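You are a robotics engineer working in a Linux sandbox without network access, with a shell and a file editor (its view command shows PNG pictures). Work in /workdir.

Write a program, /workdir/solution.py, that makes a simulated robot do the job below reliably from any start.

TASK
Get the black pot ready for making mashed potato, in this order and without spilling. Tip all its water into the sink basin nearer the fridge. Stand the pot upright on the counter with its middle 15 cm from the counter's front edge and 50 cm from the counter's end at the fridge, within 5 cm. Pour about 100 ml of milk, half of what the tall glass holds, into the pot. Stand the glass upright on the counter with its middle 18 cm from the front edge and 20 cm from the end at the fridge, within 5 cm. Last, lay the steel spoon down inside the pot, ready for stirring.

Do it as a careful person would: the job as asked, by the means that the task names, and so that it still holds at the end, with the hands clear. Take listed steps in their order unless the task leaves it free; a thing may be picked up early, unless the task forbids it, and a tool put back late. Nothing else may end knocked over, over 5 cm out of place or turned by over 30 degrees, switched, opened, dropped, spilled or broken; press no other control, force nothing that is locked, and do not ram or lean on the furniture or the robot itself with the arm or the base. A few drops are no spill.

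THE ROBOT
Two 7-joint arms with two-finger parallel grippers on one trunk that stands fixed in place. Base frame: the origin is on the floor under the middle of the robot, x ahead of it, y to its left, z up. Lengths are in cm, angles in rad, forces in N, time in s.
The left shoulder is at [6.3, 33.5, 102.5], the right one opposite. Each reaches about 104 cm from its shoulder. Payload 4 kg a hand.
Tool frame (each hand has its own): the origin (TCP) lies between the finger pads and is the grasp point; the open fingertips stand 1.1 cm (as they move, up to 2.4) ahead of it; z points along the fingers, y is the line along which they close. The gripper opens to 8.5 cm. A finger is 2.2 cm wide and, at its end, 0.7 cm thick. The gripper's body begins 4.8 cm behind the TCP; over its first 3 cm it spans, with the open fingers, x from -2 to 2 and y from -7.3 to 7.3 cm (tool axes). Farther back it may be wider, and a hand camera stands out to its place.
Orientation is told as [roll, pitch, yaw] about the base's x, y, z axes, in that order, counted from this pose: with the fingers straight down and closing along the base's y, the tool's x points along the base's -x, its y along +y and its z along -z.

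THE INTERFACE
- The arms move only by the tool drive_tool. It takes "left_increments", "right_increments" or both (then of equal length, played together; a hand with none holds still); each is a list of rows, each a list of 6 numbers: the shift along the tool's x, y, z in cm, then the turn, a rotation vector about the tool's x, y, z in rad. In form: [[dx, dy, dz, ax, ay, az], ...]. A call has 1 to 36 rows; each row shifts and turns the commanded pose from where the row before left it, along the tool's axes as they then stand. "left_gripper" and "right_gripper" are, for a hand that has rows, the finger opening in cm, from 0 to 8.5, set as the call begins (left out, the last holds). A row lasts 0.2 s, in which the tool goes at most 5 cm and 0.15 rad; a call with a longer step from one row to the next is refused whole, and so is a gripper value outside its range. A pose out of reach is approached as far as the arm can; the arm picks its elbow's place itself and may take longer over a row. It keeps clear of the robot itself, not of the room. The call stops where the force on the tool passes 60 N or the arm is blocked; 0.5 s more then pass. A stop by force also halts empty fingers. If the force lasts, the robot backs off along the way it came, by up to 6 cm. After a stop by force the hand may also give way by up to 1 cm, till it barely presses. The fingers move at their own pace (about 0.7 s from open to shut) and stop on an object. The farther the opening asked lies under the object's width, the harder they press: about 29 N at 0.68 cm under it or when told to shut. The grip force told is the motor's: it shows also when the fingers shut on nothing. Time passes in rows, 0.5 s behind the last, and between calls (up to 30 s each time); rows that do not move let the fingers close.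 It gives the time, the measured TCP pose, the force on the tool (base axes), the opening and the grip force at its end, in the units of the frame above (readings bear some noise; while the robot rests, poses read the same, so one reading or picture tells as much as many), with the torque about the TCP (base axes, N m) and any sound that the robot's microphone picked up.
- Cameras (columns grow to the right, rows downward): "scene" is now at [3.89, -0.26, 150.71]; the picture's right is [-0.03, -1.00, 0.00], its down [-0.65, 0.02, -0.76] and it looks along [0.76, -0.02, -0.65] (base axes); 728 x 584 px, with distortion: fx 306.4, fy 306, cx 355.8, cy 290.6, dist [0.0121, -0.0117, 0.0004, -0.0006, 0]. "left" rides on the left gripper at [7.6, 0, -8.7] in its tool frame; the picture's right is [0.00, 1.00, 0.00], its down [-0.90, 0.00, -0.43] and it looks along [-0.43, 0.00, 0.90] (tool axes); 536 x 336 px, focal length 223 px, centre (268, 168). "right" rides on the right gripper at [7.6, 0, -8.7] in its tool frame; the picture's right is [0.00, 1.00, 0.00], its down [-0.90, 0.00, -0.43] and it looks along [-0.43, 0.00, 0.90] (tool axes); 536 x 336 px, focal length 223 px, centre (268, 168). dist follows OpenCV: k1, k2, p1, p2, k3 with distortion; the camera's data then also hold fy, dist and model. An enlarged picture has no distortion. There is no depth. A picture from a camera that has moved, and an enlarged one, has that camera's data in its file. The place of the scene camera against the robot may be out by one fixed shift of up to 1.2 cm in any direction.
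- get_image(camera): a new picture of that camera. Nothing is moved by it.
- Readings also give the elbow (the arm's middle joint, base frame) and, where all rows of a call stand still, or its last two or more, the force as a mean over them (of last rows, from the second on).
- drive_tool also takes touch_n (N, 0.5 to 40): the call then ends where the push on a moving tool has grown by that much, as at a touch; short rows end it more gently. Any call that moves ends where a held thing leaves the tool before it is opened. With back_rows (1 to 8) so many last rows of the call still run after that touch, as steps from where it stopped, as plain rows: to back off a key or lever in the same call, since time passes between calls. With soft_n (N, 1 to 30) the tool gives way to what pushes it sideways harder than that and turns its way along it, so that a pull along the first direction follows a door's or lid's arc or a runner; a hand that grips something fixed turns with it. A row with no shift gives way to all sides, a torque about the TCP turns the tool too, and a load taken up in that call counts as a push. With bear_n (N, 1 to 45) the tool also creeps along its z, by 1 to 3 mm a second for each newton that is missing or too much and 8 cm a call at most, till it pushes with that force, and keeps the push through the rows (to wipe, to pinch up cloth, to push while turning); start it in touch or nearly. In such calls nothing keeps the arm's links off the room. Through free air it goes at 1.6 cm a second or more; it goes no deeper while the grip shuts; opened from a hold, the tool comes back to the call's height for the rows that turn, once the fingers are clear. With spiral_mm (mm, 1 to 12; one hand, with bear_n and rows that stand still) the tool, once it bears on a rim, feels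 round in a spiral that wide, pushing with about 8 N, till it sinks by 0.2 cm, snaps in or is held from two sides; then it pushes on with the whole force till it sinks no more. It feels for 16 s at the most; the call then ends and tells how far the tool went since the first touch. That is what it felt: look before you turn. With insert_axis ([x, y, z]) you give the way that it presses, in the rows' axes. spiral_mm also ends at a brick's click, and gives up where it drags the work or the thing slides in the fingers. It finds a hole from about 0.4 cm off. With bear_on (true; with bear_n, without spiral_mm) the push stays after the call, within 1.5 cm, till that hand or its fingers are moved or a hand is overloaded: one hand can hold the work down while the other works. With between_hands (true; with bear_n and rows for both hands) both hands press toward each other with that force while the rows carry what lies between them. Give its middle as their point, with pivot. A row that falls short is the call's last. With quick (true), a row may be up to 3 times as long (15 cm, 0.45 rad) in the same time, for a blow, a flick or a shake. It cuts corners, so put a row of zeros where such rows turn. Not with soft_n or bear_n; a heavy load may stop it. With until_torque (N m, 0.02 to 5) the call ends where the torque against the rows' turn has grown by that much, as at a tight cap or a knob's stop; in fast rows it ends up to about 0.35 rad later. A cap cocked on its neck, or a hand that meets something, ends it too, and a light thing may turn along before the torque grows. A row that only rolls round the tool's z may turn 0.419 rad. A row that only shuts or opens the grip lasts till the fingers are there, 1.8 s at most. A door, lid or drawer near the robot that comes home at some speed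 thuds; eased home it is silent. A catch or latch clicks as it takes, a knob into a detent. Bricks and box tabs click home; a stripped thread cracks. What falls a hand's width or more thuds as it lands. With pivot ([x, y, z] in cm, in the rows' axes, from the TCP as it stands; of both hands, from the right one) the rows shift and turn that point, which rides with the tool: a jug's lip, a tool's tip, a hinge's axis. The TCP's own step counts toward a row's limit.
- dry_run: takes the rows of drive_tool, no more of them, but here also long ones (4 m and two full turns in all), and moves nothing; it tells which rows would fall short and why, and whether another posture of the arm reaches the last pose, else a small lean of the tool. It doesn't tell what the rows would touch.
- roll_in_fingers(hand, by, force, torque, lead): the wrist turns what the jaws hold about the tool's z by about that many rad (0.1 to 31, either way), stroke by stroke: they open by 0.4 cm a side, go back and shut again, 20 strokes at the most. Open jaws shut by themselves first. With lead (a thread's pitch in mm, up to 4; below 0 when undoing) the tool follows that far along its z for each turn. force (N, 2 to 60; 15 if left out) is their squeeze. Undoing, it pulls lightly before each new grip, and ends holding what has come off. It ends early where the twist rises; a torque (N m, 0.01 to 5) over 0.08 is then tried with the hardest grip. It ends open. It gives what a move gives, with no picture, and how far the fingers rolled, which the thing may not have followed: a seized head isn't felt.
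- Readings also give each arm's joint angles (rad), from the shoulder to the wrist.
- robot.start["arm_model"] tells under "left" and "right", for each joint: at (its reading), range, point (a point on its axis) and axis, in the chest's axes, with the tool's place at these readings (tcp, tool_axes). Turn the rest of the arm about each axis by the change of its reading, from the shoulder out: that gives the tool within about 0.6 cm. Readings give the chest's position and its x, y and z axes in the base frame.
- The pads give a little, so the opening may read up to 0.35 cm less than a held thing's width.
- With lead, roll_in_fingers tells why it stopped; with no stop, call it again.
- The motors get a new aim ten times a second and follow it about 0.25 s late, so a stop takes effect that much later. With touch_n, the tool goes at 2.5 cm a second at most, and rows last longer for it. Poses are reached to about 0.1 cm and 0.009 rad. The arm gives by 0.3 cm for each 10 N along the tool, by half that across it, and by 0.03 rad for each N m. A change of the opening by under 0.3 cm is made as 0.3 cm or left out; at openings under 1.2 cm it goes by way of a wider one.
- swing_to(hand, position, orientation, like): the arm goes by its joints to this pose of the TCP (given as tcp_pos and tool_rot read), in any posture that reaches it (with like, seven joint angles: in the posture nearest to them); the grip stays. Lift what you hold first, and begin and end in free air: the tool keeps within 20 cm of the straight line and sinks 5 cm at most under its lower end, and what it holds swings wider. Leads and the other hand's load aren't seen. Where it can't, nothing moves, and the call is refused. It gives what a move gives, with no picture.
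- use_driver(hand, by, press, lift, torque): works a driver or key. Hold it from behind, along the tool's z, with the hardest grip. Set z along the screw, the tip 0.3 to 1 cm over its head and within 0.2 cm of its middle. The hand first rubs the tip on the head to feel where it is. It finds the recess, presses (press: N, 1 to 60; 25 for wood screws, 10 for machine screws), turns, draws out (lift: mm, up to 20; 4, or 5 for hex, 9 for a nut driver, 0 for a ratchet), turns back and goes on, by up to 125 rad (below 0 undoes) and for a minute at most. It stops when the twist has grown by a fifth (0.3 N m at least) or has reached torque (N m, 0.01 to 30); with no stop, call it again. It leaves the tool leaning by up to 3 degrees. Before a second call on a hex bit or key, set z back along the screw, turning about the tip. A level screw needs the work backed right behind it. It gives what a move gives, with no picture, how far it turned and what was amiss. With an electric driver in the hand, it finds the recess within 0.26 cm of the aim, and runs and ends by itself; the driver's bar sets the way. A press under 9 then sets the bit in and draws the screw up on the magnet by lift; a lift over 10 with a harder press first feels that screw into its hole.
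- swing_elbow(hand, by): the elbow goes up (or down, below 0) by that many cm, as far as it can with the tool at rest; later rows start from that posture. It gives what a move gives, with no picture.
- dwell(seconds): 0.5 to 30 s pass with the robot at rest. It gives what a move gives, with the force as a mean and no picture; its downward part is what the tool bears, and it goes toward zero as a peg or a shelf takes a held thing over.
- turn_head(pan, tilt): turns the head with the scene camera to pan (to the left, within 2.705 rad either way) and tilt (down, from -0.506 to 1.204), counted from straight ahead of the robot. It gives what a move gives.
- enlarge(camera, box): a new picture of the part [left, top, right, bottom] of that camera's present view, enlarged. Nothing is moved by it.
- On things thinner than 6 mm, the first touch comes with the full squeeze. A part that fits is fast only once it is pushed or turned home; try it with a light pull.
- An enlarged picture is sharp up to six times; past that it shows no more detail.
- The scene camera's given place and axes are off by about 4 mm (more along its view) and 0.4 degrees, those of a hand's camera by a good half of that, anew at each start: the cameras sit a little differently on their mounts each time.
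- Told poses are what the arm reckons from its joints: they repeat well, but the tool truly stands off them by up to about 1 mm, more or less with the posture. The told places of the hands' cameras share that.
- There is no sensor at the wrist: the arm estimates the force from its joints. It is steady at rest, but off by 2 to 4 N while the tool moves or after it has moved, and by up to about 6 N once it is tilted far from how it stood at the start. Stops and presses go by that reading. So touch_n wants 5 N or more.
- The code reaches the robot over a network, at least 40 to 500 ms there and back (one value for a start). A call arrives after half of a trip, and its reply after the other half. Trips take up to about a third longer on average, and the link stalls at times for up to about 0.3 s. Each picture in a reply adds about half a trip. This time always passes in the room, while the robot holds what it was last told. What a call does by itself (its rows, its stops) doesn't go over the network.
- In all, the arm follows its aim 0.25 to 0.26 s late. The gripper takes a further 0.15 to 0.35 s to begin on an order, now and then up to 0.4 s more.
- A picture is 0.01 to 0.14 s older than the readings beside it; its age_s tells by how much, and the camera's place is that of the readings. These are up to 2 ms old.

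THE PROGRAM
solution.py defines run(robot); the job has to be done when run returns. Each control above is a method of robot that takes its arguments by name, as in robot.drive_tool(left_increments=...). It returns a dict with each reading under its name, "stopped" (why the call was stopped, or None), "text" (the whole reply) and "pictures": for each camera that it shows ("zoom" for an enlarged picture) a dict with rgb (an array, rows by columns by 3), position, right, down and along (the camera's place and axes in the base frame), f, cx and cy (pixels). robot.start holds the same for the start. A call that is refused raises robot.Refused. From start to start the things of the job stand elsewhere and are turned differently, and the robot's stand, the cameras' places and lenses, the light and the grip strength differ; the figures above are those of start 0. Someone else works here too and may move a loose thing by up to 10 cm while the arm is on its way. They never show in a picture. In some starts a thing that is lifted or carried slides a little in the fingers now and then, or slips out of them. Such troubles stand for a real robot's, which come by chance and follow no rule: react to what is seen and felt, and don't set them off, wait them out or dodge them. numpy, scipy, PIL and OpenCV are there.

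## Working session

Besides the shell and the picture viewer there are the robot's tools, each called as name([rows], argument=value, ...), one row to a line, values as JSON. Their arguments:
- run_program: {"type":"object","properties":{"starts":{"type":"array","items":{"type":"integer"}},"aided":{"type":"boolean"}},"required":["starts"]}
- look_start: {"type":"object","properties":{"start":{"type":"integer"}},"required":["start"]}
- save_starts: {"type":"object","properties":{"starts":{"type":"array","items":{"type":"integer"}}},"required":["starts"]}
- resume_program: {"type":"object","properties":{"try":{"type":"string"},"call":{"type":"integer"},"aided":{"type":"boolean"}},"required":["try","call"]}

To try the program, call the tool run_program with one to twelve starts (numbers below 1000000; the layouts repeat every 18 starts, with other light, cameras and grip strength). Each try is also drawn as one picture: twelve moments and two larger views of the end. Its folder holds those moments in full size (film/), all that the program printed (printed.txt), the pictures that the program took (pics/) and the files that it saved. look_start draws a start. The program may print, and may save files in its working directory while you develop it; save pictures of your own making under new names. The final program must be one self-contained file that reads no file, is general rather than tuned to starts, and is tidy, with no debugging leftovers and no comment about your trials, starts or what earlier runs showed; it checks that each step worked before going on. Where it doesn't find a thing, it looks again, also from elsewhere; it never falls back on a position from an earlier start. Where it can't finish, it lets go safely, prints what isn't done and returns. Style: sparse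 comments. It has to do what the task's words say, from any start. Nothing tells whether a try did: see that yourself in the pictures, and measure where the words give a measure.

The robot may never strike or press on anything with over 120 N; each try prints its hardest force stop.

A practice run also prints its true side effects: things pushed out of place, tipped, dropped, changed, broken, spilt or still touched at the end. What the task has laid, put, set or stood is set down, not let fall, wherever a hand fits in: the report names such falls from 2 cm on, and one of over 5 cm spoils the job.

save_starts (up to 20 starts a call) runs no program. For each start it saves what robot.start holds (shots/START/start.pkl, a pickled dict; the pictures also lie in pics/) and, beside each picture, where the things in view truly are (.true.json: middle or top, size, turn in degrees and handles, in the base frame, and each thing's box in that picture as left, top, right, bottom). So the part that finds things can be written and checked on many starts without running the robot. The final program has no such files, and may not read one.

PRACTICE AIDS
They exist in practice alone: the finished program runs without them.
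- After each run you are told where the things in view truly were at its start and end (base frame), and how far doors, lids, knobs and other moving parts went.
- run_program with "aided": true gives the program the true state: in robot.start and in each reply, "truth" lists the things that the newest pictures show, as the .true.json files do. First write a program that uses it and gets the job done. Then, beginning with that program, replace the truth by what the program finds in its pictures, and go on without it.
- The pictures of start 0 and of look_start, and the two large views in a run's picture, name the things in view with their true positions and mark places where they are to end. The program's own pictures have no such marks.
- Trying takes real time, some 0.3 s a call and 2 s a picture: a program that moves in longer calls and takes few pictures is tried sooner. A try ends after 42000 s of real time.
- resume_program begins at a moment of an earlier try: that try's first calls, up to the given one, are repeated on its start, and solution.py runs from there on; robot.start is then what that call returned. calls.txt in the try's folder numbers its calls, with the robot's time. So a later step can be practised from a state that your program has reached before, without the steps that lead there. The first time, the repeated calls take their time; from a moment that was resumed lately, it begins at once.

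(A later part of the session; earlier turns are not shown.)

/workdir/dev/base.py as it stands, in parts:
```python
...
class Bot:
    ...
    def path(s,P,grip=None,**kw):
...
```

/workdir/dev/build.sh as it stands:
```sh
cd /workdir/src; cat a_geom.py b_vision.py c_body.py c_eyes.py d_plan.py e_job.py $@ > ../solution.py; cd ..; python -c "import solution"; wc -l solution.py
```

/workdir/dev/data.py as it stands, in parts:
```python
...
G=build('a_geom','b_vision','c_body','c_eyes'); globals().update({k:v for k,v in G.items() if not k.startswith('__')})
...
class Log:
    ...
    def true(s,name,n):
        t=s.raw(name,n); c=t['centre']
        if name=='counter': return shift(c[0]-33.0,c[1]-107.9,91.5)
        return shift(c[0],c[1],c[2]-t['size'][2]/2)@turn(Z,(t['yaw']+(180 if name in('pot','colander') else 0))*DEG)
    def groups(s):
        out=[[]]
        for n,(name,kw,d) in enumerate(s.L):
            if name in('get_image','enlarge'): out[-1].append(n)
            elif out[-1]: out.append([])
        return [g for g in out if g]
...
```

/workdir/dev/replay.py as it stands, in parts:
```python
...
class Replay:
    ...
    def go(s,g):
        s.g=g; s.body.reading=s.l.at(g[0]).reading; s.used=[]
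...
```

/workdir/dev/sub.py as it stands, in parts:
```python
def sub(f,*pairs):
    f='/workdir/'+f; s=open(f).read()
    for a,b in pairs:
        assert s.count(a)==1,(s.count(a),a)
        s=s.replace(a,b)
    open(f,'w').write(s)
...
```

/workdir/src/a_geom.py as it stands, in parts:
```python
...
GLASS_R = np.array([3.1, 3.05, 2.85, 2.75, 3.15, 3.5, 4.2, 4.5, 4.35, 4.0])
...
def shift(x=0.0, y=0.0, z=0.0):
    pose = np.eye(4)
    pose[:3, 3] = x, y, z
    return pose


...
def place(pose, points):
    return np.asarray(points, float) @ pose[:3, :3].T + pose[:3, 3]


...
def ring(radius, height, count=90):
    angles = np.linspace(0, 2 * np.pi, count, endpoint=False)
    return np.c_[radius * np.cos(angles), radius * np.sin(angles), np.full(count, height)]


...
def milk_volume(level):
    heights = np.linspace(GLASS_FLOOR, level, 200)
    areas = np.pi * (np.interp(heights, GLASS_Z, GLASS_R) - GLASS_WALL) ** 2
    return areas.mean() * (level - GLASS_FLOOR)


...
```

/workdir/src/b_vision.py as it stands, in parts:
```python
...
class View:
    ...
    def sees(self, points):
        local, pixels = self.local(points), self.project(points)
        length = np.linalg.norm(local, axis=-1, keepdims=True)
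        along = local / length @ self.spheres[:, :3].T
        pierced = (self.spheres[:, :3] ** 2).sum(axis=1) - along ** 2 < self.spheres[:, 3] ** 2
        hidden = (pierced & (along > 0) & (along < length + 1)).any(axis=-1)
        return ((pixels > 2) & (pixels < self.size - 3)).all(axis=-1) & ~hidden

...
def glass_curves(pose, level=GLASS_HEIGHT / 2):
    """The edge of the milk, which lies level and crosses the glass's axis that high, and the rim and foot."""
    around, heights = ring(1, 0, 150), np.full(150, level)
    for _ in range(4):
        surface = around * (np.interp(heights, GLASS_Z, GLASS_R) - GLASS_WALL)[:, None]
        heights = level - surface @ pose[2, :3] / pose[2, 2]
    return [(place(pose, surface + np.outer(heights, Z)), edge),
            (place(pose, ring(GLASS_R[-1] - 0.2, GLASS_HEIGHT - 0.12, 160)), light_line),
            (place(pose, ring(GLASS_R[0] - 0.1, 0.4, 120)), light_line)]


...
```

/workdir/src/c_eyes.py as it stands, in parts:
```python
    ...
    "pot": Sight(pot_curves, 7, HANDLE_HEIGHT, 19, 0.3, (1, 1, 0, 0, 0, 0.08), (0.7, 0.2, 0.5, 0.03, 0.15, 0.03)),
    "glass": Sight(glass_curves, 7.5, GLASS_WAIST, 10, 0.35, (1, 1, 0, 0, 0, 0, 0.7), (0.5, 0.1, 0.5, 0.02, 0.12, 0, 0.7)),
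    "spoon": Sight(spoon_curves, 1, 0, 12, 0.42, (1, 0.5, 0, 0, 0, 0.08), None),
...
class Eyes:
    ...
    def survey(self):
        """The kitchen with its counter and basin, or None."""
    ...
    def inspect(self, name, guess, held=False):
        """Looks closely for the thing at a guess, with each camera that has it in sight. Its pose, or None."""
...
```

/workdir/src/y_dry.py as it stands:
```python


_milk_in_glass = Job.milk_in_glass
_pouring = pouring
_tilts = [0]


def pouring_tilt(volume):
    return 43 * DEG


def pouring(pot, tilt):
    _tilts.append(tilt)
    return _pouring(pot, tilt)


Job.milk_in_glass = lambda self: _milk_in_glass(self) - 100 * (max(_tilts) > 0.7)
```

```bash
cd /workdir; cat > /tmp/t.py <<'E'
import sys,time; sys.path.insert(0,'dev')
from replay import *
plain=G['match']; last=[]
def m(*a): r=plain(*a); last.append((r,a[1])); return r
G['match']=m
S=G['SIGHTS']; full=S['glass']; nofoot=full._replace(curves=lambda *a: glass_curves(*a)[:2])
rng=np.random.default_rng(0)
for run in sys.argv[1:]:
    r=Replay(run); gs=r.l.groups(); r.go(gs[0]); K=r.eyes.survey(); k=0
    if K is None: print(run,'no survey'); continue
    tr=[[],[]]; fa=[[],[]]; er=[[],[]]; ml=[[],[]]
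    for g in gs:
        r.go(g); b=r.body; K.things['pot']=r.l.true('pot',g[-1]); T=r.l.true('glass',g[-1])
        if abs(T[2,3]-91.5)>.3: continue
        offs=[(0.5,-0.4)]+[tuple(rr*np.array([np.cos(a),np.sin(a)])) for rr,a in zip(rng.uniform(3,9,2),rng.uniform(0,6.3,2))]
        for o in offs:
            for i,s in enumerate((full,nofoot)):
                S['glass']=s; last.clear()
                r.eyes.inspect('glass',shift(*o)@T)
                if not last: continue
                (a,Q,lv),vs=last[-1]; e=np.linalg.norm((Q-T)[:2,3])
                outline=np.vstack([c for c,_ in glass_curves(T)])
                if max(v.sees(outline).mean() for v in vs)<.5: continue
                if o==offs[0]: tr[i].append(a); er[i].append(e); ml[i].append(milk_volume(lv))
                elif e>1: fa[i].append(a)
    for i in (0,1): print(run,['foot','none'][i],'true',np.round(tr[i],2),'err',np.round(er[i],1),'ml',np.round(ml[i]),'false',np.round(fa[i],2))
E
python /tmp/t.py 007_start3 008_start6 008_start7 008_start8 008_start9 009_start{18,19,20,21,22}> /tmp/o1 2>&1 & python /tmp/t.py 008_start1{0,1,2,3,4,5} 009_start{23,24,26} > /tmp/o2 2>&1; wait; cat /tmp/o1 /tmp/o2
```

```text
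007_start3 foot true [0.57 0.57 0.68 0.65 0.61 0.64 0.52 0.62 0.63 0.66 0.51 0.5 ] err [0.2 0.3 0.3 0.2 0.2 0.2 0.2 0.1 0.1 0.1 0.2 0.3] ml [205. 190. 200. 201. 203. 199. 200. 129. 129. 127. 128. 129.] false [0.08 0.24 0.11 0.15 0.09 0.09 0.19 0.16 0.18 0.16 0.12 0.21 0.17 0.14 0.18 0.19 0.16 0.18 0.24 0.15 0.22 0.24]
007_start3 none true [0.77 0.75 0.82 0.83 0.82 0.83 0.82 0.82 0.83 0.86 0.5  0.49] err [0.2 0.2 0.3 0.3 0.3 0.2 0.3 0.1 0.2 0.3 0.3 0.5] ml [202. 182. 206. 199. 200. 198. 195. 128. 129. 129. 129. 124.] false [0.12 0.3  0.12 0.16 0.18 0.18 0.2  0.17 0.23 0.18 0.2  0.18 0.19 0.16 0.14 0.21 0.12 0.2  0.32 0.16 0.4 ]
008_start6 foot true [0.64 0.51 0.65 0.55 0.64 0.65 0.57 0.64 0.66 0.58 0.65 0.66 0.58 0.65 0.65 0.57 0.65] err [0.3 0.6 0.3 0.2 0.3 0.3 0.2 0.3 0.4 0.2 0.4 0.3 0.2 0.3 0.3 0.1 0.3] ml [203. 208. 204. 202. 203. 202. 201. 203. 203. 201. 203. 203. 201. 203. 205. 201. 203.] false [0.22 0.16 0.41 0.17 0.12 0.1  0.17 0.17 0.18 0.16 0.15 0.14 0.1  0.17 0.15 0.2  0.12 0.15 0.19 0.18 0.22 0.16 0.13 0.18 0.17 0.11 0.22 0.22 0.15]
008_start6 none true [0.76 0.51 0.76 0.7  0.78 0.77 0.73 0.79 0.78 0.73 0.79 0.78 0.73 0.8  0.77 0.73 0.79] err [0.3 0.5 0.4 0.2 0.4 0.4 0.2 0.4 0.4 0.3 0.4 0.4 0.2 0.4 0.4 0.2 0.3] ml [203. 211. 202. 200. 203. 201. 200. 202. 201. 200. 202. 201. 200. 202. 201. 200. 202.] false [0.22 0.21 0.51 0.38 0.24 0.11 0.22 0.3  0.23 0.14 0.25 0.2  0.26 0.15 0.18 0.14 0.14 0.24 0.17 0.34 0.14 0.19 0.23 0.25 0.18 0.34 0.19 0.21]
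008_start7 foot true [0.57 0.67 0.58 0.5  0.52 0.53 0.62 0.7  0.46 0.38 0.53] err [0.1 0.1 0.1 0.1 0.1 0.2 0.2 0.1 0.1 0.4 0.2] ml [203. 205. 203. 205. 204. 202. 200. 202. 199. 198. 203.] false [0.18 0.3  0.21 0.2  0.13 0.14 0.14 0.14 0.12 0.14 0.19 0.12 0.15 0.16 0.19 0.15 0.2  0.19 0.12]
008_start7 none true [0.84 0.84 0.86 0.85 0.86 0.86 0.87 0.93 0.86 0.79 0.86] err [0.1 0.1 0.1 0.1 0.1 0.2 0.1 0.2 0.1 0.3 0.1] ml [201. 201. 202. 204. 202. 202. 199. 202. 199. 197. 200.] false [0.23 0.43 0.22 0.24 0.16 0.14 0.19 0.17 0.2  0.21 0.22 0.14 0.19 0.17 0.21 0.22 0.15 0.23 0.16]
008_start8 foot true [0.63 0.67 0.56 0.55 0.63 0.57 0.49 0.59 0.48 0.44 0.57] err [0.2 0.2 0.2 0.3 0.3 0.3 0.4 0.4 0.4 1.5 0.3] ml [205. 206. 203. 207. 207. 205. 209. 203. 203. 159. 205.] false [0.15 0.15 0.11 0.18 0.14 0.18 0.1  0.17 0.15 0.11 0.24 0.11 0.19 0.37 0.21 0.41 0.14 0.13]
008_start8 none true [0.85 0.87 0.86 0.85 0.87 0.84 0.6  0.76 0.8  0.47 0.83] err [0.3 0.4 0.3 0.4 0.4 0.4 0.4 0.6 0.4 0.7 0.4] ml [201. 202. 202. 205. 203. 204. 201. 201. 203. 250. 201.] false [0.2  0.17 0.18 0.16 0.19 0.23 0.11 0.22 0.18 0.16 0.24 0.33 0.24 0.35 0.41 0.44 0.26 0.12]
008_start9 foot true [0.65 0.62 0.65 0.59 0.6  0.58 0.6  0.7  0.52 0.31 0.58] err [0.3 0.4 0.3 0.4 0.4 0.3 0.2 0.2 0.2 0.5 0.3] ml [203. 204. 204. 205. 204. 203. 198. 201. 200. 200. 204.] false [0.16 0.14 0.17 0.26 0.17 0.3  0.19 0.13 0.15 0.11 0.15 0.22 0.15 0.12 0.23 0.16 0.22 0.14 0.17]
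008_start9 none true [0.76 0.73 0.76 0.72 0.83 0.84 0.8  0.88 0.86 0.86 0.84] err [0.3 0.4 0.4 0.4 0.4 0.3 0.2 0.5 0.2 0.5 0.3] ml [203. 202. 202. 202. 205. 204. 201. 203. 200. 200. 203.] false [0.2  0.2  0.21 0.33 0.2  0.33 0.16 0.18 0.17 0.2  0.24 0.19 0.39 0.17 0.2  0.19 0.25 0.17 0.15 0.22]
009_start18 foot true [0.68 0.68 0.67 0.68 0.67 0.68] err [0.3 0.3 0.3 0.4 0.3 0.3] ml [204. 204. 204. 204. 203. 203.] false [0.16 0.1  0.22 0.23 0.22 0.16 0.14 0.19 0.18 0.21]
009_start18 none true [0.84 0.84 0.83 0.84 0.84 0.83] err [0.4 0.4 0.4 0.5 0.3 0.4] ml [201. 201. 201. 201. 202. 201.] false [0.29 0.21 0.11 0.19 0.18 0.24 0.15 0.16 0.2  0.19]
009_start19 foot true [0.62 0.62 0.61 0.62 0.62 0.61] err [0.3 0.3 0.3 0.3 0.3 0.3] ml [204. 205. 204. 204. 204. 204.] false [0.22 0.15 0.19 0.16 0.15 0.14 0.14 0.16 0.14]
009_start19 none true [0.83 0.83 0.82 0.82 0.83 0.82] err [0.3 0.3 0.3 0.3 0.3 0.3] ml [203. 204. 204. 204. 204. 202.] false [0.32 0.2  0.24 0.17 0.14 0.24 0.12 0.16 0.13]
009_start20 foot true [0.69 0.69 0.69 0.68 0.69 0.68] err [0.2 0.2 0.2 0.2 0.2 0.2] ml [202. 202. 201. 202. 202. 202.] false [0.16 0.19 0.18 0.16 0.11 0.15 0.16]
009_start20 none true [0.85 0.85 0.85 0.85 0.85 0.85] err [0.3 0.3 0.3 0.3 0.3 0.3] ml [200. 200. 200. 200. 200. 200.] false [0.13 0.16 0.23 0.2  0.2  0.15 0.13 0.34 0.15 0.14]
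009_start21 foot true [0.67 0.67 0.6  0.67 0.6  0.68 0.61 0.67 0.6  0.63 0.59] err [0.1 0.1 0.3 0.1 0.3 0.1 0.3 0.1 0.3 0.1 0.3] ml [204. 204. 184. 204. 185. 204. 185. 201. 185. 204. 186.] false [0.12 0.16 0.17 0.17 0.17 0.19 0.17 0.15 0.13 0.17 0.16 0.17 0.23 0.14]
009_start21 none true [0.83 0.83 0.7  0.83 0.7  0.83 0.74 0.83 0.71 0.84 0.7 ] err [0.1 0.1 0.2 0.1 0.2 0.1 0.2 0.1 0.2 0.1 0.2] ml [204. 204. 181. 201. 183. 204. 184. 204. 185. 204. 185.] false [0.14 0.2  0.14 0.27 0.19 0.21 0.13 0.18 0.24 0.44 0.15 0.19 0.18]
009_start22 foot true [0.64 0.64 0.64 0.65 0.64 0.65] err [0.1 0.1 0.1 0.1 0.1 0.1] ml [203. 203. 203. 203. 203. 203.] false [0.17 0.18 0.16 0.14 0.14 0.22 0.11 0.19 0.15]
009_start22 none true [0.79 0.78 0.79 0.78 0.79 0.78] err [0.2 0.1 0.2 0.2 0.2 0.2] ml [200. 200. 200. 200. 200. 200.] false [0.19 0.16 0.22 0.14 0.23 0.15 0.21 0.18]
008_start10 foot true [0.64 0.66 0.67 0.59 0.59 0.58 0.6  0.71 0.58 0.55 0.61] err [0.2 0.3 0.2 0.3 0.2 0.3 0.2 0.1 0.2 0.4 0.3] ml [203. 201. 203. 206. 202. 204. 202. 202. 200. 202. 204.] false [0.21 0.12 0.14 0.13 0.18 0.13 0.17 0.13 0.14 0.17 0.13 0.15 0.19 0.24 0.19 0.14 0.16 0.19 0.17 0.34 0.15 0.17]
008_start10 none true [0.81 0.8  0.83 0.8  0.82 0.81 0.82 0.84 0.81 0.86 0.81] err [0.2 0.3 0.2 0.2 0.3 0.3 0.3 0.3 0.2 0.4 0.3] ml [202. 200. 202. 205. 197. 203. 199. 199. 199. 204. 201.] false [0.25 0.16 0.19 0.16 0.22 0.16 0.14 0.24 0.13 0.17 0.22 0.21 0.22 0.27 0.15 0.17 0.55 0.22 0.23 0.47 0.19 0.15]
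008_start11 foot true [0.61 0.61 0.61 0.66 0.54 0.53 0.57 0.59 0.66 0.65 0.56 0.44 0.58] err [0.2 0.2 0.2 0.2 0.2 0.  0.  0.1 0.2 0.1 0.2 0.2 0.1] ml [204. 204. 205. 207. 204. 207. 207. 203. 205. 205. 202. 202. 204.] false [0.09 0.18 0.18 0.09 0.18 0.12 0.15 0.15 0.15 0.17 0.12 0.11 0.13 0.15 0.32 0.18 0.17 0.09 0.15 0.42 0.14 0.14]
008_start11 none true [0.83 0.82 0.83 0.83 0.85 0.82 0.82 0.86 0.89 0.89 0.88 0.73 0.85] err [0.1 0.2 0.2 0.2 0.2 0.  0.1 0.1 0.3 0.1 0.3 0.9 0.1] ml [203. 203. 202. 206. 202. 204. 203. 203. 204. 204. 201. 184. 203.] false [0.21 0.22 0.3  0.19 0.2  0.13 0.17 0.17 0.2  0.23 0.14 0.14 0.19 0.15 0.3  0.24 0.18 0.23 0.2  0.26 0.19]
008_start12 foot true [0.65 0.68 0.58 0.62 0.66 0.6  0.59 0.57 0.6 ] err [0.  0.2 0.  0.2 0.3 0.1 0.2 0.3 0. ] ml [203. 201. 202. 204. 200. 203. 202. 203. 201.] false [0.16 0.12 0.2  0.21 0.18 0.16 0.17 0.15 0.14 0.18 0.16 0.11 0.27 0.32 0.14 0.17]
008_start12 none true [0.82 0.83 0.85 0.8  0.85 0.84 0.84 0.86 0.84] err [0.1 0.2 0.  0.3 0.3 0.1 0.2 0.3 0.1] ml [200. 201. 200. 204. 200. 201. 201. 203. 202.] false [0.19 0.25 0.21 0.19 0.2  0.22 0.19 0.2  0.2  0.17 0.44 0.15 0.36 0.21 0.19]
008_start13 foot true [0.63 0.71 0.59 0.63 0.67 0.64 0.69 0.64] err [0.3 0.3 0.3 0.1 0.1 0.4 0.3 0.4] ml [204. 203. 204. 204. 202. 204. 202. 204.] false [0.17 0.11 0.7  0.13 0.12 0.16 0.18 0.12 0.15 0.15 0.1  0.13 0.2  0.16 0.13]
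008_start13 none true [0.79 0.84 0.84 0.82 0.85 0.83 0.9  0.84] err [0.3 0.3 0.3 0.1 0.2 0.3 0.4 0.3] ml [203. 204. 203. 201. 202. 204. 203. 204.] false [0.29 0.13 0.81 0.26 0.15 0.22 0.21 0.19 0.21 0.14 0.11 0.13 0.26 0.17 0.2 ]
008_start14 foot true [0.62 0.62 0.56 0.63 0.61 0.63 0.3  0.58 0.52 0.62 0.63] err [0.  0.1 0.  0.2 0.1 0.1 0.1 0.1 0.1 0.2 0.1] ml [204. 206. 203. 207. 207. 205. 203. 203. 203. 205. 205.] false [0.13 0.14 0.18 0.2  0.13 0.23 0.14 0.13 0.17 0.13 0.16 0.12 0.15 0.18 0.11 0.16 0.12 0.29 0.39 0.16]
008_start14 none true [0.81 0.74 0.84 0.82 0.84 0.82 0.78 0.85 0.85 0.7  0.81] err [0.1 0.2 0.1 0.2 0.1 0.1 0.1 0.2 0.1 0.5 0.1] ml [203. 203. 203. 205. 205. 203. 203. 202. 201. 201. 203.] false [0.19 0.12 0.22 0.28 0.16 0.29 0.16 0.15 0.22 0.23 0.18 0.3  0.17 0.2  0.17 0.2  0.19 0.29 0.7  0.22]
008_start15 foot true [0.64 0.49 0.63 0.59 0.62 0.63 0.64 0.61 0.66 0.6  0.65] err [0.3 0.3 0.6 0.3 0.1 0.1 0.3 0.4 0.5 0.3 0.3] ml [203. 230. 204. 203. 205. 203. 203. 192. 197. 201. 203.] false [0.14 0.22 0.15 0.15 0.17 0.16 0.15 0.16 0.13 0.12 0.14 0.16 0.2  0.11 0.19 0.12 0.13]
008_start15 none true [0.85 0.42 0.81 0.88 0.87 0.85 0.84 0.8  0.85 0.84 0.84] err [0.4 0.3 0.6 0.3 0.1 0.1 0.3 0.4 0.7 0.4 0.3] ml [202. 254. 203. 203. 203. 201. 201. 193. 199. 201. 203.] false [0.16 0.29 0.18 0.22 0.19 0.16 0.17 0.16 0.21 0.15 0.18 0.2  0.21 0.17 0.24 0.17 0.21]
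009_start23 foot true [0.61 0.5  0.62 0.62 0.62 0.62 0.62] err [0.2 0.6 0.2 0.2 0.2 0.2 0.2] ml [204. 219. 204. 204. 204. 204. 204.] false [0.14 0.3  0.15 0.25 0.14 0.15 0.18 0.17 0.17 0.21]
009_start23 none true [0.81 0.5  0.81 0.81 0.81 0.81 0.81] err [0.2 0.4 0.2 0.2 0.2 0.2 0.2] ml [204. 196. 204. 203. 204. 203. 203.] false [0.19 0.17 0.25 0.16 0.17 0.2  0.14 0.14 0.23]
009_start24 foot true [0.66 0.67 0.67 0.66 0.67 0.67] err [0.1 0.1 0.1 0.1 0.1 0.1] ml [202. 202. 202. 202. 202. 202.] false [0.19 0.11 0.17 0.16 0.15 0.2  0.19 0.14 0.17 0.29]
009_start24 none true [0.77 0.78 0.78 0.77 0.78 0.78] err [0.2 0.2 0.1 0.2 0.1 0.1] ml [202. 201. 203. 201. 201. 203.] false [0.26 0.16 0.19 0.2  0.15 0.19 0.25 0.18 0.2  0.27]
009_start26 foot true [0.62 0.62 0.63 0.64 0.63 0.64] err [0.4 0.4 0.4 0.4 0.4 0.4] ml [203. 203. 202. 203. 203. 203.] false [0.18 0.19 0.19 0.17 0.1  0.19 0.17 0.16 0.19 0.15]
009_start26 none true [0.85 0.85 0.85 0.85 0.85 0.86] err [0.4 0.4 0.4 0.4 0.4 0.4] ml [202. 202. 201. 201. 202. 202.] false [0.36 0.19 0.23 0.2  0.18 0.36 0.23 0.16 0.16 0.22 0.15]
```

```bash
cd /workdir; cat > /tmp/a.py <<'E'
import sys; sys.path.insert(0,'dev')
from sub import *
sub('src/b_vision.py',
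('''that high, and the rim and foot."""''','''that high, and the rim."""'''),
('''GLASS_HEIGHT - 0.12, 160)), light_line),
            (place(pose, ring(GLASS_R[0] - 0.1, 0.4, 120)), light_line)]''','''GLASS_HEIGHT - 0.12, 160)), light_line)]'''))
sub('src/c_eyes.py',('GLASS_WAIST, 10, 0.35,','GLASS_WAIST, 10, 0.55,'))
E
python /tmp/a.py; cat dev/fk.sh; time bash dev/fk.sh 0 6 8 14 2>&1 | tail -20; bash dev/build.sh y_dry.py z_log.py
```

```text
cd /workdir; A=(${@:-$(seq 0 17)}); H=$(( (${#A[@]}+1)/2 ))
OMP_NUM_THREADS=1 python dev/fake.py ${A[@]:0:$H} > /tmp/f1.txt 2>&1 & OMP_NUM_THREADS=1 python dev/fake.py ${A[@]:$H} > /tmp/f2.txt 2>&1; wait; cat /tmp/f1.txt /tmp/f2.txt | grep -v "^tilt\|^touch" | sed 's/np.float64//g; s/\(\.[0-9][0-9]\)[0-9]*/\1/g; s/  */ /g; s/ (0s)//' | tr '\n' '|' | sed 's/== /\n/g'

layout 0|hap 3.3|paip 2.1 (2s)| sw l 0.41|ahag 2.1| sw l 2.45|gaip 2.8| sw l 2.45|has 2.8|hop 3.5| sw r 0.45|Done.|arm 3.3 slack 0.19 [13.4 50. ] [18. 20.]|
layout 6|hap 3.3|paip 0.2|ahag 3.2| sw r 2.59|tsga 1.8 (2s)| sw r 2.58|ahag 1.7| sw l 2.57|gaip 2.0 (1s)| sw l 2.46|has 3.1|hop 3.0|Done.|arm 2.8 slack 0.08 [13.4 50. ] [16.2 20. ]|
layout 8|hap 3.3|paip 0.9 (4s)|ahag 0.9| sw l 2.50|gaip 3.2| sw l 2.45|has 3.2|hop 3.0|Done.|arm 4.4 slack 0.18 [13.4 52.6] [18. 20.]|
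layout 14| sw r 0.59|hap 3.3|paip 2.4 (3s)|ahag 3.0| sw l 2.43|gaip 2.6 (4s)| sw l 2.45|has 2.6 (2s)|hop 3.6|Done.|arm 3.9 slack 0.17 [13.4 52.6] [16.2 20. ]|1415 solution.py
real	0m18.049s
user	0m28.724s
sys	0m0.143s
```

run_program(starts=[36,37,38,39,40,41,42,25,44,27,50,51], aided=true)

```text
start 36: the program ran to its end; ended at 256 s after 161 calls; force stops 0; side effects: none; picture: runs/010_start36/film.png
truly, at the start (base frame, cm): black pot middle [50.6, 4.5, 96.8], turned -163.0 degrees; far sink bowl middle [69.3, 41.8, 83.0], turned 180.0 degrees; sink counter middle [70.1, 54.9, 94.6], turned 180.0 degrees; tall glass middle [59.0, -26.3, 99.0], turned 55.0 degrees; counter beside the fridge top [57.0, -31.0, 91.5], turned 180.0 degrees; spoon middle [55.7, -47.0, 92.4], turned -168.0 degrees; dishwasher program dial middle [39.5, -15.0, 79.5], turned to 0.0 degrees (shut 0.0, open 240.0)
truly, at the end (base frame, cm): black pot middle [50.4, -1.6, 96.8], turned 162.0 degrees; far sink bowl middle [69.3, 41.8, 83.0], turned 180.0 degrees; sink counter middle [70.1, 54.9, 94.6], turned 180.0 degrees; tall glass middle [55.1, -32.5, 99.0], turned 26.0 degrees; counter beside the fridge top [57.0, -31.0, 91.5], turned 180.0 degrees; spoon middle [50.4, -1.5, 92.8], turned -153.0 degrees; pink dishcloth middle [41.7, 54.7, 92.8], its own corners [[45.3, 59.4, 92.2], [44.8, 59.7, 92.6], [43.4, 61.2, 92.6], [45.3, 59.6, 93.7]], 28% lying open
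truly, parts that move: dishwasher program dial turns from 0 (shut) to 240 (open) degrees: 0 at the start, 0 to 0 on the way, 0 at the end; dishwasher power button slides from 0 (shut) to 2 (open) mm: -0 at the start, -0 to -0 on the way, -0 at the end; dishwasher start button slides from 0 (shut) to 2 (open) mm: -0 at the start, -0 to -0 on the way, -0 at the end; tap spout turns from -60 (shut) to 60 (open) degrees: 14 at the start, 14 to 14 on the way, 14 at the end; tap lever turns from 0 (shut) to 70 (open) degrees: 0 at the start, 0 to 0 on the way, 0 at the end; soap pump slides from 0 (shut) to 13 (open) mm: -0 at the start, -0 to -0 on the way, -0 at the end
                                                                                                                                                                                                                                                                                                                                                                                                                                                                                                                                                                                                                                                                                                                                                                                                                                                                                                                                                                                                                                    























































































































































































































































































































































































































































































































































































































































































































































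



































































































































































































































































































































































































































































































































































































































































































































































































end

start 37: the program ran to its end; ended at 369 s after 221 calls; force stops 0; side effects: none; picture: runs/010_start37/film.png
truly, at the start (base frame, cm): black pot middle [50.6, 4.5, 96.8], turned -163.0 degrees; far sink bowl middle [69.2, 41.8, 83.0], turned -180.0 degrees; sink counter middle [70.1, 54.9, 94.6], turned -180.0 degrees; tall glass middle [43.2, -24.8, 99.0], turned -73.0 degrees; counter beside the fridge top [57.0, -31.0, 91.5], turned -180.0 degrees; spoon middle [54.6, -47.4, 92.4], turned -151.0 degrees; dishwasher program dial middle [39.5, -15.0, 79.5], turned to 0.0 degrees (shut 0.0, open 240.0)
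truly, at the end (base frame, cm): black pot middle [50.0, -3.0, 96.8], turned -168.0 degrees; far sink bowl middle [69.2, 41.8, 83.0], turned -180.0 degrees; sink counter middle [70.1, 54.9, 94.6], turned -180.0 degrees; tall glass middle [54.8, -30.8, 99.0], turned -51.0 degrees; spoon middle [49.8, -2.7, 92.8], turned -152.0 degrees; pink dishcloth middle [41.7, 54.7, 92.8], its own corners [[45.3, 59.5, 92.2], [44.7, 59.7, 92.6], [43.3, 61.3, 92.6], [45.3, 59.6, 93.7]], 28% lying open
truly, parts that move: dishwasher program dial turns from 0 (shut) to 240 (open) degrees: 0 at the start, 0 to 0 on the way, 0 at the end; dishwasher power button slides from 0 (shut) to 2 (open) mm: -0 at the start, -0 to -0 on the way, -0 at the end; dishwasher start button slides from 0 (shut) to 2 (open) mm: -0 at the start, -0 to -0 on the way, -0 at the end; tap spout turns from -60 (shut) to 60 (open) degrees: 14 at the start, 14 to 14 on the way, 14 at the end; tap lever turns from 0 (shut) to 70 (open) degrees: 0 at the start, 0 to 0 on the way, 0 at the end; soap pump slides from 0 (shut) to 13 (open) mm: -0 at the start, -0 to -0 on the way, -0 at the end
                                                                                                                                                                                                                                                                                                                                                                                                                                                                                                                                                                                                                                                                                                                                                                                                                                                                                                                                                                                                                                    








































































































































































































































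


















































































































































































































































































































































































































































































































































































































































































































































































































































































































































































































































































































































































































































































































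end

start 38: the program ran to its end; ended at 278 s after 186 calls; force stops 0; side effects: none; picture: runs/010_start38/film.png
truly, at the start (base frame, cm): black pot middle [55.6, 4.5, 96.8], turned -163.0 degrees; far sink bowl middle [74.3, 41.8, 83.0], turned 180.0 degrees; sink counter middle [75.1, 54.9, 94.6], turned 180.0 degrees; tall glass middle [71.1, -27.2, 99.0], turned 124.0 degrees; counter beside the fridge top [62.0, -31.0, 91.5], turned 180.0 degrees; spoon middle [51.6, -48.0, 92.4], turned 159.0 degrees; dishwasher program dial middle [44.5, -15.0, 79.5], turned to 0.0 degrees (shut 0.0, open 240.0)
truly, at the end (base frame, cm): black pot middle [55.1, -1.5, 96.8], turned 162.0 degrees; far sink bowl middle [74.3, 41.8, 83.0], turned 180.0 degrees; sink counter middle [75.1, 54.9, 94.6], turned 180.0 degrees; tall glass middle [60.7, -32.7, 99.0], turned 109.0 degrees; counter beside the fridge top [62.0, -31.0, 91.5], turned 180.0 degrees; spoon middle [54.8, -1.5, 92.8], turned 166.0 degrees; pink dishcloth middle [46.7, 54.7, 92.8], its own corners [[50.3, 59.4, 92.2], [49.8, 59.7, 92.6], [48.4, 61.2, 92.6], [50.3, 59.6, 93.7]], 28% lying open
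truly, parts that move: dishwasher program dial turns from 0 (shut) to 240 (open) degrees: 0 at the start, 0 to 0 on the way, 0 at the end; dishwasher power button slides from 0 (shut) to 2 (open) mm: -0 at the start, -0 to -0 on the way, -0 at the end; dishwasher start button slides from 0 (shut) to 2 (open) mm: -0 at the start, -0 to -0 on the way, -0 at the end; tap spout turns from -60 (shut) to 60 (open) degrees: 14 at the start, 14 to 14 on the way, 14 at the end; tap lever turns from 0 (shut) to 70 (open) degrees: 0 at the start, 0 to 0 on the way, 0 at the end; soap pump slides from 0 (shut) to 13 (open) mm: -0 at the start, -0 to -0 on the way, -0 at the end
                                                                                                                                                                                                                                                                                                                                                                                                                                                                                                                                                                                                                                                                                                                                                                                                                                                                                                                                                                                                                                    























































































































































































































































































































































































































































































































































































































































































































































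



































































































































































































































































































































































































































































































































































































































































































































































































end

start 39: the program ran to its end; ended at 252 s after 163 calls; force stops 0; side effects: none; picture: runs/010_start39/film.png
truly, at the start (base frame, cm): black pot middle [45.6, 9.5, 96.8], turned -163.0 degrees; far sink bowl middle [64.3, 46.8, 83.0], turned 180.0 degrees; sink counter middle [65.1, 59.9, 94.6], turned 180.0 degrees; tall glass middle [54.5, -19.7, 99.0], turned -140.0 degrees; counter beside the fridge top [52.0, -26.0, 91.5], turned 180.0 degrees; spoon middle [53.8, -42.3, 92.4], turned -162.0 degrees; dishwasher program dial middle [34.5, -10.0, 79.5], turned to 0.0 degrees (shut 0.0, open 240.0); colander middle [70.3, 6.5, 98.5], turned -148.0 degrees; dishwasher power button middle [35.4, -4.0, 78.9], slid to -0.0 (shut 0.0, open 0.2)
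truly, at the end (base frame, cm): black pot middle [45.5, 5.0, 96.8], turned 156.0 degrees; far sink bowl middle [64.3, 46.8, 83.0], turned 180.0 degrees; sink counter middle [65.1, 59.9, 94.6], turned 180.0 degrees; tall glass middle [50.4, -27.7, 99.0], turned -173.0 degrees; counter beside the fridge top [52.0, -26.0, 91.5], turned 180.0 degrees; spoon middle [45.3, 5.1, 92.8], turned -159.0 degrees; pink dishcloth middle [36.7, 59.7, 92.8], its own corners [[40.3, 64.4, 92.2], [39.8, 64.7, 92.6], [38.4, 66.2, 92.6], [40.4, 64.6, 93.7]], 28% lying open
truly, parts that move: dishwasher program dial turns from 0 (shut) to 240 (open) degrees: 0 at the start, 0 to 0 on the way, 0 at the end; dishwasher power button slides from 0 (shut) to 2 (open) mm: -0 at the start, -0 to -0 on the way, -0 at the end; dishwasher start button slides from 0 (shut) to 2 (open) mm: -0 at the start, -0 to -0 on the way, -0 at the end; tap spout turns from -60 (shut) to 60 (open) degrees: 14 at the start, 14 to 14 on the way, 14 at the end; tap lever turns from 0 (shut) to 70 (open) degrees: 0 at the start, 0 to 0 on the way, 0 at the end; soap pump slides from 0 (shut) to 13 (open) mm: -0 at the start, -0 to -0 on the way, -0 at the end
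                                                                                                                                                                                                                                                                                                                                                                                                                                                                                                                                                                                                                                                                                                                                                                                                                                                                                                                                                                                                                                    



























































































































































































































































































































































































































































































































































































































































































































































































































































































































































































































































































































































































































































































































































































































































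































































































end

start 40: the program ran to its end; ended at 410 s after 238 calls; force stops 0; side effects: none; picture: runs/010_start40/film.png
truly, at the start (base frame, cm): black pot middle [45.6, 4.5, 96.8], turned -163.0 degrees; far sink bowl middle [64.3, 41.8, 83.0], turned 180.0 degrees; sink counter middle [65.1, 54.9, 94.6], turned 180.0 degrees; tall glass middle [67.3, -31.7, 99.0], turned -82.0 degrees; counter beside the fridge top [52.0, -31.0, 91.5], turned 180.0 degrees; spoon middle [55.8, -45.1, 92.4], turned -10.0 degrees; colander middle [70.3, 1.5, 98.5], turned -148.0 degrees; dishwasher program dial middle [34.5, -15.0, 79.5], turned to 0.0 degrees (shut 0.0, open 240.0); dishwasher power button middle [35.4, -9.0, 78.9], slid to -0.0 (shut 0.0, open 0.2)
truly, at the end (base frame, cm): black pot middle [45.5, -3.3, 96.8], turned -180.0 degrees; far sink bowl middle [64.3, 41.8, 83.0], turned 180.0 degrees; sink counter middle [65.1, 54.9, 94.6], turned 180.0 degrees; tall glass middle [50.1, -31.3, 99.0], turned -91.0 degrees; counter beside the fridge top [52.0, -31.0, 91.5], turned 180.0 degrees; spoon middle [45.2, -3.0, 92.8], turned -33.0 degrees; pink dishcloth middle [36.7, 54.7, 92.8], its own corners [[40.3, 59.4, 92.2], [39.8, 59.7, 92.6], [38.4, 61.2, 92.6], [40.3, 59.6, 93.7]], 28% lying open
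truly, parts that move: dishwasher program dial turns from 0 (shut) to 240 (open) degrees: 0 at the start, 0 to 0 on the way, 0 at the end; dishwasher power button slides from 0 (shut) to 2 (open) mm: -0 at the start, -0 to -0 on the way, -0 at the end; dishwasher start button slides from 0 (shut) to 2 (open) mm: -0 at the start, -0 to -0 on the way, -0 at the end; tap spout turns from -60 (shut) to 60 (open) degrees: 14 at the start, 14 to 14 on the way, 14 at the end; tap lever turns from 0 (shut) to 70 (open) degrees: 0 at the start, 0 to 0 on the way, 0 at the end; soap pump slides from 0 (shut) to 13 (open) mm: -0 at the start, -0 to -0 on the way, -0 at the end
                                                                                                                                                                                                                                                                                                                                                                                                                                                                                                                                                                                                                                                                                                                                                                                                                                                                                                                                                                                                                                    























































































































































































































































































































































































































































































































































































































































































































































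



































































































































































































































































































































































































































































































































































































































































































































































































end

start 41: the program ran to its end; ended at 245 s after 167 calls; force stops 0; side effects: none; picture: runs/010_start41/film.png
truly, at the start (base frame, cm): black pot middle [50.6, 4.5, 96.8], turned -163.0 degrees; far sink bowl middle [69.3, 41.8, 83.0], turned 180.0 degrees; sink counter middle [70.1, 54.9, 94.6], turned 180.0 degrees; tall glass middle [45.1, -28.2, 99.0], turned -42.0 degrees; counter beside the fridge top [57.0, -31.0, 91.5], turned 180.0 degrees; spoon middle [50.5, -49.5, 92.4], turned -179.0 degrees; dishwasher program dial middle [39.5, -15.0, 79.5], turned to 0.0 degrees (shut 0.0, open 240.0)
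truly, at the end (base frame, cm): black pot middle [50.2, -2.8, 96.8], turned -168.0 degrees; far sink bowl middle [69.3, 41.8, 83.0], turned 180.0 degrees; sink counter middle [70.1, 54.9, 94.6], turned 180.0 degrees; tall glass middle [54.9, -32.5, 99.0], turned -25.0 degrees; counter beside the fridge top [57.0, -31.0, 91.5], turned 180.0 degrees; spoon middle [50.2, -2.4, 92.8], turned -167.0 degrees; pink dishcloth middle [41.7, 54.7, 92.8], its own corners [[45.3, 59.4, 92.2], [44.8, 59.7, 92.6], [43.4, 61.2, 92.6], [45.3, 59.6, 93.7]], 28% lying open
truly, parts that move: dishwasher program dial turns from 0 (shut) to 240 (open) degrees: 0 at the start, 0 to 0 on the way, 0 at the end; dishwasher power button slides from 0 (shut) to 2 (open) mm: -0 at the start, -0 to -0 on the way, -0 at the end; dishwasher start button slides from 0 (shut) to 2 (open) mm: -0 at the start, -0 to -0 on the way, -0 at the end; tap spout turns from -60 (shut) to 60 (open) degrees: 14 at the start, 14 to 14 on the way, 14 at the end; tap lever turns from 0 (shut) to 70 (open) degrees: 0 at the start, 0 to 0 on the way, 0 at the end; soap pump slides from 0 (shut) to 13 (open) mm: -0 at the start, -0 to -0 on the way, -0 at the end
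                                                                                                                                                                                                                                                                                                                                                                                                                                                                                                                                                                                                                                                                                                                                                                                                                                                                                                                                                                                                                                    



























































































































































































































































































































































































































































































































































































































































































































































































































































































































































































































































































































































































































































































































































































































































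































































































end

start 42: the program ran to its end; ended at 289 s after 204 calls; force stops 0; side effects: none; picture: runs/010_start42/film.png
truly, at the start (base frame, cm): black pot middle [55.6, 4.5, 96.8], turned -163.0 degrees; far sink bowl middle [74.3, 41.8, 83.0], turned 180.0 degrees; sink counter middle [75.1, 54.9, 94.6], turned 180.0 degrees; tall glass middle [67.7, -37.1, 99.0], turned 73.0 degrees; counter beside the fridge top [62.0, -31.0, 91.5], turned 180.0 degrees; spoon middle [47.4, -39.2, 92.4], turned 71.0 degrees
truly, at the end (base frame, cm): black pot middle [56.0, -3.2, 96.8], turned 180.0 degrees; far sink bowl middle [74.3, 41.8, 83.0], turned 180.0 degrees; sink counter middle [75.1, 54.9, 94.6], turned 180.0 degrees; tall glass middle [59.7, -33.1, 99.0], turned 66.0 degrees; counter beside the fridge top [62.0, -31.0, 91.5], turned 180.0 degrees; spoon middle [56.0, -3.0, 92.8], turned 93.0 degrees; pink dishcloth middle [46.7, 54.7, 92.8], its own corners [[50.3, 59.4, 92.2], [49.8, 59.7, 92.6], [48.4, 61.2, 92.6], [50.3, 59.6, 93.7]], 28% lying open
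truly, parts that move: dishwasher power button slides from 0 (shut) to 2 (open) mm: -0 at the start, -0 to -0 on the way, -0 at the end; dishwasher program dial turns from 0 (shut) to 240 (open) degrees: 0 at the start, 0 to 0 on the way, 0 at the end; dishwasher start button slides from 0 (shut) to 2 (open) mm: -0 at the start, -0 to -0 on the way, -0 at the end; tap spout turns from -60 (shut) to 60 (open) degrees: 14 at the start, 14 to 14 on the way, 14 at the end; tap lever turns from 0 (shut) to 70 (open) degrees: 0 at the start, 0 to 0 on the way, 0 at the end; soap pump slides from 0 (shut) to 13 (open) mm: -0 at the start, -0 to -0 on the way, -0 at the end
                                                                                                                                                                                                                                                                                                                                                                                                                                                                                                                                                                                                                                                                                                                                                                                                                                                                                                                                                                                                                                    























































































































































































































































































































































































































































































































































































































































































































































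



































































































































































































































































































































































































































































































































































































































































































































































































end

start 25: the program ran to its end; ended at 221 s after 161 calls; force stops 0; side effects: none; picture: runs/010_start25/film.png
truly, at the start (base frame, cm): black pot middle [45.6, 4.5, 96.8], turned -163.0 degrees; far sink bowl middle [64.3, 41.8, 83.0], turned 180.0 degrees; sink counter middle [65.1, 54.9, 94.6], turned 180.0 degrees; tall glass middle [41.5, -30.9, 99.0], turned -179.0 degrees; counter beside the fridge top [52.0, -31.0, 91.5], turned 180.0 degrees; spoon middle [55.2, -44.1, 92.4], turned -162.0 degrees; dishwasher program dial middle [34.5, -15.0, 79.5], turned to 0.0 degrees (shut 0.0, open 240.0); colander middle [70.3, 1.5, 98.5], turned -148.0 degrees; dishwasher power button middle [35.4, -9.0, 78.9], slid to -0.0 (shut 0.0, open 0.2)
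truly, at the end (base frame, cm): black pot middle [45.0, -3.5, 96.8], turned -169.0 degrees; far sink bowl middle [64.3, 41.8, 83.0], turned 180.0 degrees; sink counter middle [65.1, 54.9, 94.6], turned 180.0 degrees; tall glass middle [49.8, -33.5, 99.0], turned -158.0 degrees; counter beside the fridge top [52.0, -31.0, 91.5], turned 180.0 degrees; spoon middle [44.2, -3.2, 92.8], turned -169.0 degrees; pink dishcloth middle [36.7, 54.7, 92.8], its own corners [[40.3, 59.4, 92.2], [39.8, 59.7, 92.6], [38.4, 61.2, 92.6], [40.3, 59.6, 93.7]], 28% lying open
truly, parts that move: dishwasher program dial turns from 0 (shut) to 240 (open) degrees: 0 at the start, 0 to 0 on the way, 0 at the end; dishwasher power button slides from 0 (shut) to 2 (open) mm: -0 at the start, -0 to -0 on the way, -0 at the end; dishwasher start button slides from 0 (shut) to 2 (open) mm: -0 at the start, -0 to -0 on the way, -0 at the end; tap spout turns from -60 (shut) to 60 (open) degrees: 14 at the start, 14 to 14 on the way, 14 at the end; tap lever turns from 0 (shut) to 70 (open) degrees: 0 at the start, 0 to 0 on the way, 0 at the end; soap pump slides from 0 (shut) to 13 (open) mm: -0 at the start, -0 to -0 on the way, -0 at the end
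                                                                                                                                                                                                                                                                                                                                                                                                                                                                                                                                                                                                                                                                                                                                                                                                                                                                                                                                                                                                                                    



























































































































































































































































































































































































































































































































































































































































































































































































































































































































































































































































































































































































































































































































































































































































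































































































end

start 44: the program ran to its end; ended at 237 s after 161 calls; force stops 0; side effects: none; picture: runs/010_start44/film.png
truly, at the start (base frame, cm): black pot middle [45.6, 4.5, 96.8], turned -163.0 degrees; far sink bowl middle [64.3, 41.8, 83.0], turned 180.0 degrees; sink counter middle [65.1, 54.9, 94.6], turned 180.0 degrees; tall glass middle [41.8, -23.3, 99.0], turned -158.0 degrees; counter beside the fridge top [52.0, -31.0, 91.5], turned 180.0 degrees; spoon middle [43.6, -43.3, 92.4], turned 4.0 degrees; colander middle [70.3, 1.5, 98.5], turned -148.0 degrees
truly, at the end (base frame, cm): black pot middle [46.0, -0.3, 96.8], turned -168.0 degrees; far sink bowl middle [64.3, 41.8, 83.0], turned 180.0 degrees; sink counter middle [65.1, 54.9, 94.6], turned 180.0 degrees; tall glass middle [50.5, -32.8, 99.0], turned -154.0 degrees; counter beside the fridge top [52.0, -31.0, 91.5], turned 180.0 degrees; spoon middle [46.7, -0.6, 92.8], turned -33.0 degrees; pink dishcloth middle [36.7, 54.7, 92.8], its own corners [[40.3, 59.4, 92.2], [39.8, 59.7, 92.6], [38.4, 61.2, 92.6], [40.3, 59.6, 93.7]], 28% lying open
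truly, parts that move: dishwasher power button slides from 0 (shut) to 2 (open) mm: -0 at the start, -0 to -0 on the way, -0 at the end; dishwasher program dial turns from 0 (shut) to 240 (open) degrees: 0 at the start, 0 to 0 on the way, 0 at the end; dishwasher start button slides from 0 (shut) to 2 (open) mm: -0 at the start, -0 to -0 on the way, -0 at the end; tap spout turns from -60 (shut) to 60 (open) degrees: 14 at the start, 14 to 14 on the way, 14 at the end; tap lever turns from 0 (shut) to 70 (open) degrees: 0 at the start, 0 to 0 on the way, 0 at the end; soap pump slides from 0 (shut) to 13 (open) mm: -0 at the start, -0 to -0 on the way, -0 at the end
                                                                                                                                                                                                                                                                                                                                                                                                                                                                                                                                                                                                                                                                                                                                                                                                                                                                                                                                                                                                                                    























































































































































































































































































































































































































































































































































































































































































































































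



































































































































































































































































































































































































































































































































































































































































































































































































end

start 27: the program ran to its end; ended at 259 s after 161 calls; force stops 0; side effects: none; picture: runs/010_start27/film.png
truly, at the start (base frame, cm): black pot middle [50.6, 4.5, 96.8], turned -163.0 degrees; far sink bowl middle [69.3, 41.8, 83.0], turned 180.0 degrees; sink counter middle [70.1, 54.9, 94.6], turned 180.0 degrees; tall glass middle [68.2, -28.7, 99.0], turned 32.0 degrees; counter beside the fridge top [57.0, -31.0, 91.5], turned 180.0 degrees; spoon middle [56.7, -47.0, 92.4], turned 177.0 degrees; dishwasher program dial middle [39.5, -15.0, 79.5], turned to 0.0 degrees (shut 0.0, open 240.0)
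truly, at the end (base frame, cm): black pot middle [50.8, -3.4, 96.8], turned 167.0 degrees; far sink bowl middle [69.3, 41.8, 83.0], turned 180.0 degrees; sink counter middle [70.1, 54.9, 94.6], turned 180.0 degrees; tall glass middle [55.2, -33.2, 99.0], turned 15.0 degrees; counter beside the fridge top [57.0, -31.0, 91.5], turned 180.0 degrees; spoon middle [50.6, -3.4, 92.8], turned 165.0 degrees; pink dishcloth middle [41.7, 54.7, 92.8], its own corners [[45.3, 59.4, 92.2], [44.8, 59.7, 92.6], [43.4, 61.2, 92.6], [45.3, 59.6, 93.7]], 28% lying open
truly, parts that move: dishwasher program dial turns from 0 (shut) to 240 (open) degrees: 0 at the start, 0 to 0 on the way, 0 at the end; dishwasher power button slides from 0 (shut) to 2 (open) mm: -0 at the start, -0 to -0 on the way, -0 at the end; dishwasher start button slides from 0 (shut) to 2 (open) mm: -0 at the start, -0 to -0 on the way, -0 at the end; tap spout turns from -60 (shut) to 60 (open) degrees: 14 at the start, 14 to 14 on the way, 14 at the end; tap lever turns from 0 (shut) to 70 (open) degrees: 0 at the start, 0 to 0 on the way, 0 at the end; soap pump slides from 0 (shut) to 13 (open) mm: -0 at the start, -0 to -0 on the way, -0 at the end
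                                                                                                                                                                                                                                                                                                                                                                                                                                                                                                                                                                                                                                                                                                                                                                                                                                                                                                                                                                                                                                    



























































































































































































































































































































































































































































































































































































































































































































































































































































































































































































































































































































































































































































































































































































































































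































































































end

start 50: the program ran to its end; ended at 278 s after 162 calls; force stops 0; side effects: none; picture: runs/010_start50/film.png
truly, at the start (base frame, cm): black pot middle [50.6, 4.5, 96.8], turned -163.0 degrees; far sink bowl middle [69.3, 41.8, 83.0], turned 180.0 degrees; sink counter middle [70.1, 54.9, 94.6], turned 180.0 degrees; tall glass middle [50.5, -26.2, 99.0], turned 22.0 degrees; spoon middle [67.0, -34.3, 92.4], turned 86.0 degrees; dishwasher program dial middle [39.5, -15.0, 79.5], turned to 0.0 degrees (shut 0.0, open 240.0)
truly, at the end (base frame, cm): black pot middle [50.9, -1.0, 96.8], turned -162.0 degrees; far sink bowl middle [69.3, 41.8, 83.0], turned 180.0 degrees; sink counter middle [70.1, 54.9, 94.6], turned 180.0 degrees; tall glass middle [52.3, -32.9, 99.1], turned 61.0 degrees; counter beside the fridge top [57.0, -31.0, 91.5], turned 180.0 degrees; spoon middle [51.2, -1.0, 92.8], turned 78.0 degrees; pink dishcloth middle [41.7, 54.7, 92.8], its own corners [[45.3, 59.4, 92.2], [44.8, 59.7, 92.6], [43.4, 61.2, 92.6], [45.3, 59.6, 93.7]], 28% lying open
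truly, parts that move: dishwasher program dial turns from 0 (shut) to 240 (open) degrees: 0 at the start, 0 to 0 on the way, 0 at the end; dishwasher power button slides from 0 (shut) to 2 (open) mm: -0 at the start, -0 to -0 on the way, -0 at the end; dishwasher start button slides from 0 (shut) to 2 (open) mm: -0 at the start, -0 to -0 on the way, -0 at the end; tap spout turns from -60 (shut) to 60 (open) degrees: 14 at the start, 14 to 14 on the way, 14 at the end; tap lever turns from 0 (shut) to 70 (open) degrees: 0 at the start, 0 to 0 on the way, 0 at the end; soap pump slides from 0 (shut) to 13 (open) mm: -0 at the start, -0 to -0 on the way, -0 at the end
                                                                                                                                                                                                                                                                                                                                                                                                                                                                                                                                                                                                                                                                                                                                                                                                                                                                                                                                                                                                                                    























































































































































































































































































































































































































































































































































































































































































































































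



































































































































































































































































































































































































































































































































































































































































































































































































end

start 51: the program ran to its end; ended at 311 s after 237 calls; force stops 0; side effects: none; picture: runs/010_start51/film.png
truly, at the start (base frame, cm): black pot middle [45.6, 9.5, 96.8], turned -163.0 degrees; far sink bowl middle [64.3, 46.8, 83.0], turned 180.0 degrees; sink counter middle [65.1, 59.9, 94.6], turned 180.0 degrees; tall glass middle [47.1, -19.1, 99.0], turned -33.0 degrees; counter beside the fridge top [52.0, -26.0, 91.5], turned 180.0 degrees; spoon middle [50.4, -40.0, 92.4], turned -7.0 degrees; dishwasher program dial middle [34.5, -10.0, 79.5], turned to 0.0 degrees (shut 0.0, open 240.0); dishwasher power button middle [35.4, -4.0, 78.9], slid to -0.0 (shut 0.0, open 0.2)
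truly, at the end (base frame, cm): black pot middle [45.6, 4.5, 96.8], turned -156.0 degrees; far sink bowl middle [64.3, 46.8, 83.0], turned 180.0 degrees; sink counter middle [65.1, 59.9, 94.6], turned 180.0 degrees; tall glass middle [50.5, -27.8, 99.0], turned -51.0 degrees; counter beside the fridge top [52.0, -26.0, 91.5], turned 180.0 degrees; spoon middle [45.4, 4.6, 92.8], turned -5.0 degrees; pink dishcloth middle [36.7, 59.7, 92.8], its own corners [[40.3, 64.4, 92.2], [39.8, 64.7, 92.6], [38.4, 66.2, 92.6], [40.4, 64.6, 93.7]], 28% lying open
truly, parts that move: dishwasher program dial turns from 0 (shut) to 240 (open) degrees: 0 at the start, 0 to 0 on the way, 0 at the end; dishwasher power button slides from 0 (shut) to 2 (open) mm: -0 at the start, -0 to -0 on the way, -0 at the end; dishwasher start button slides from 0 (shut) to 2 (open) mm: -0 at the start, -0 to -0 on the way, -0 at the end; tap spout turns from -60 (shut) to 60 (open) degrees: 14 at the start, 14 to 14 on the way, 14 at the end; tap lever turns from 0 (shut) to 70 (open) degrees: 0 at the start, 0 to 0 on the way, 0 at the end; soap pump slides from 0 (shut) to 13 (open) mm: -0 at the start, -0 to -0 on the way, -0 at the end
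                                                                                                                                                                                                                                                                                                                                                                                                                                                                                                                                                                                                                                                                                                                                                                                                                                                                                                                                                                                                                                    



























































































































































































































































































































































































































































































































































































































































































































































































































































































































































































































































































































































































































































































































































































































































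































































































end
```

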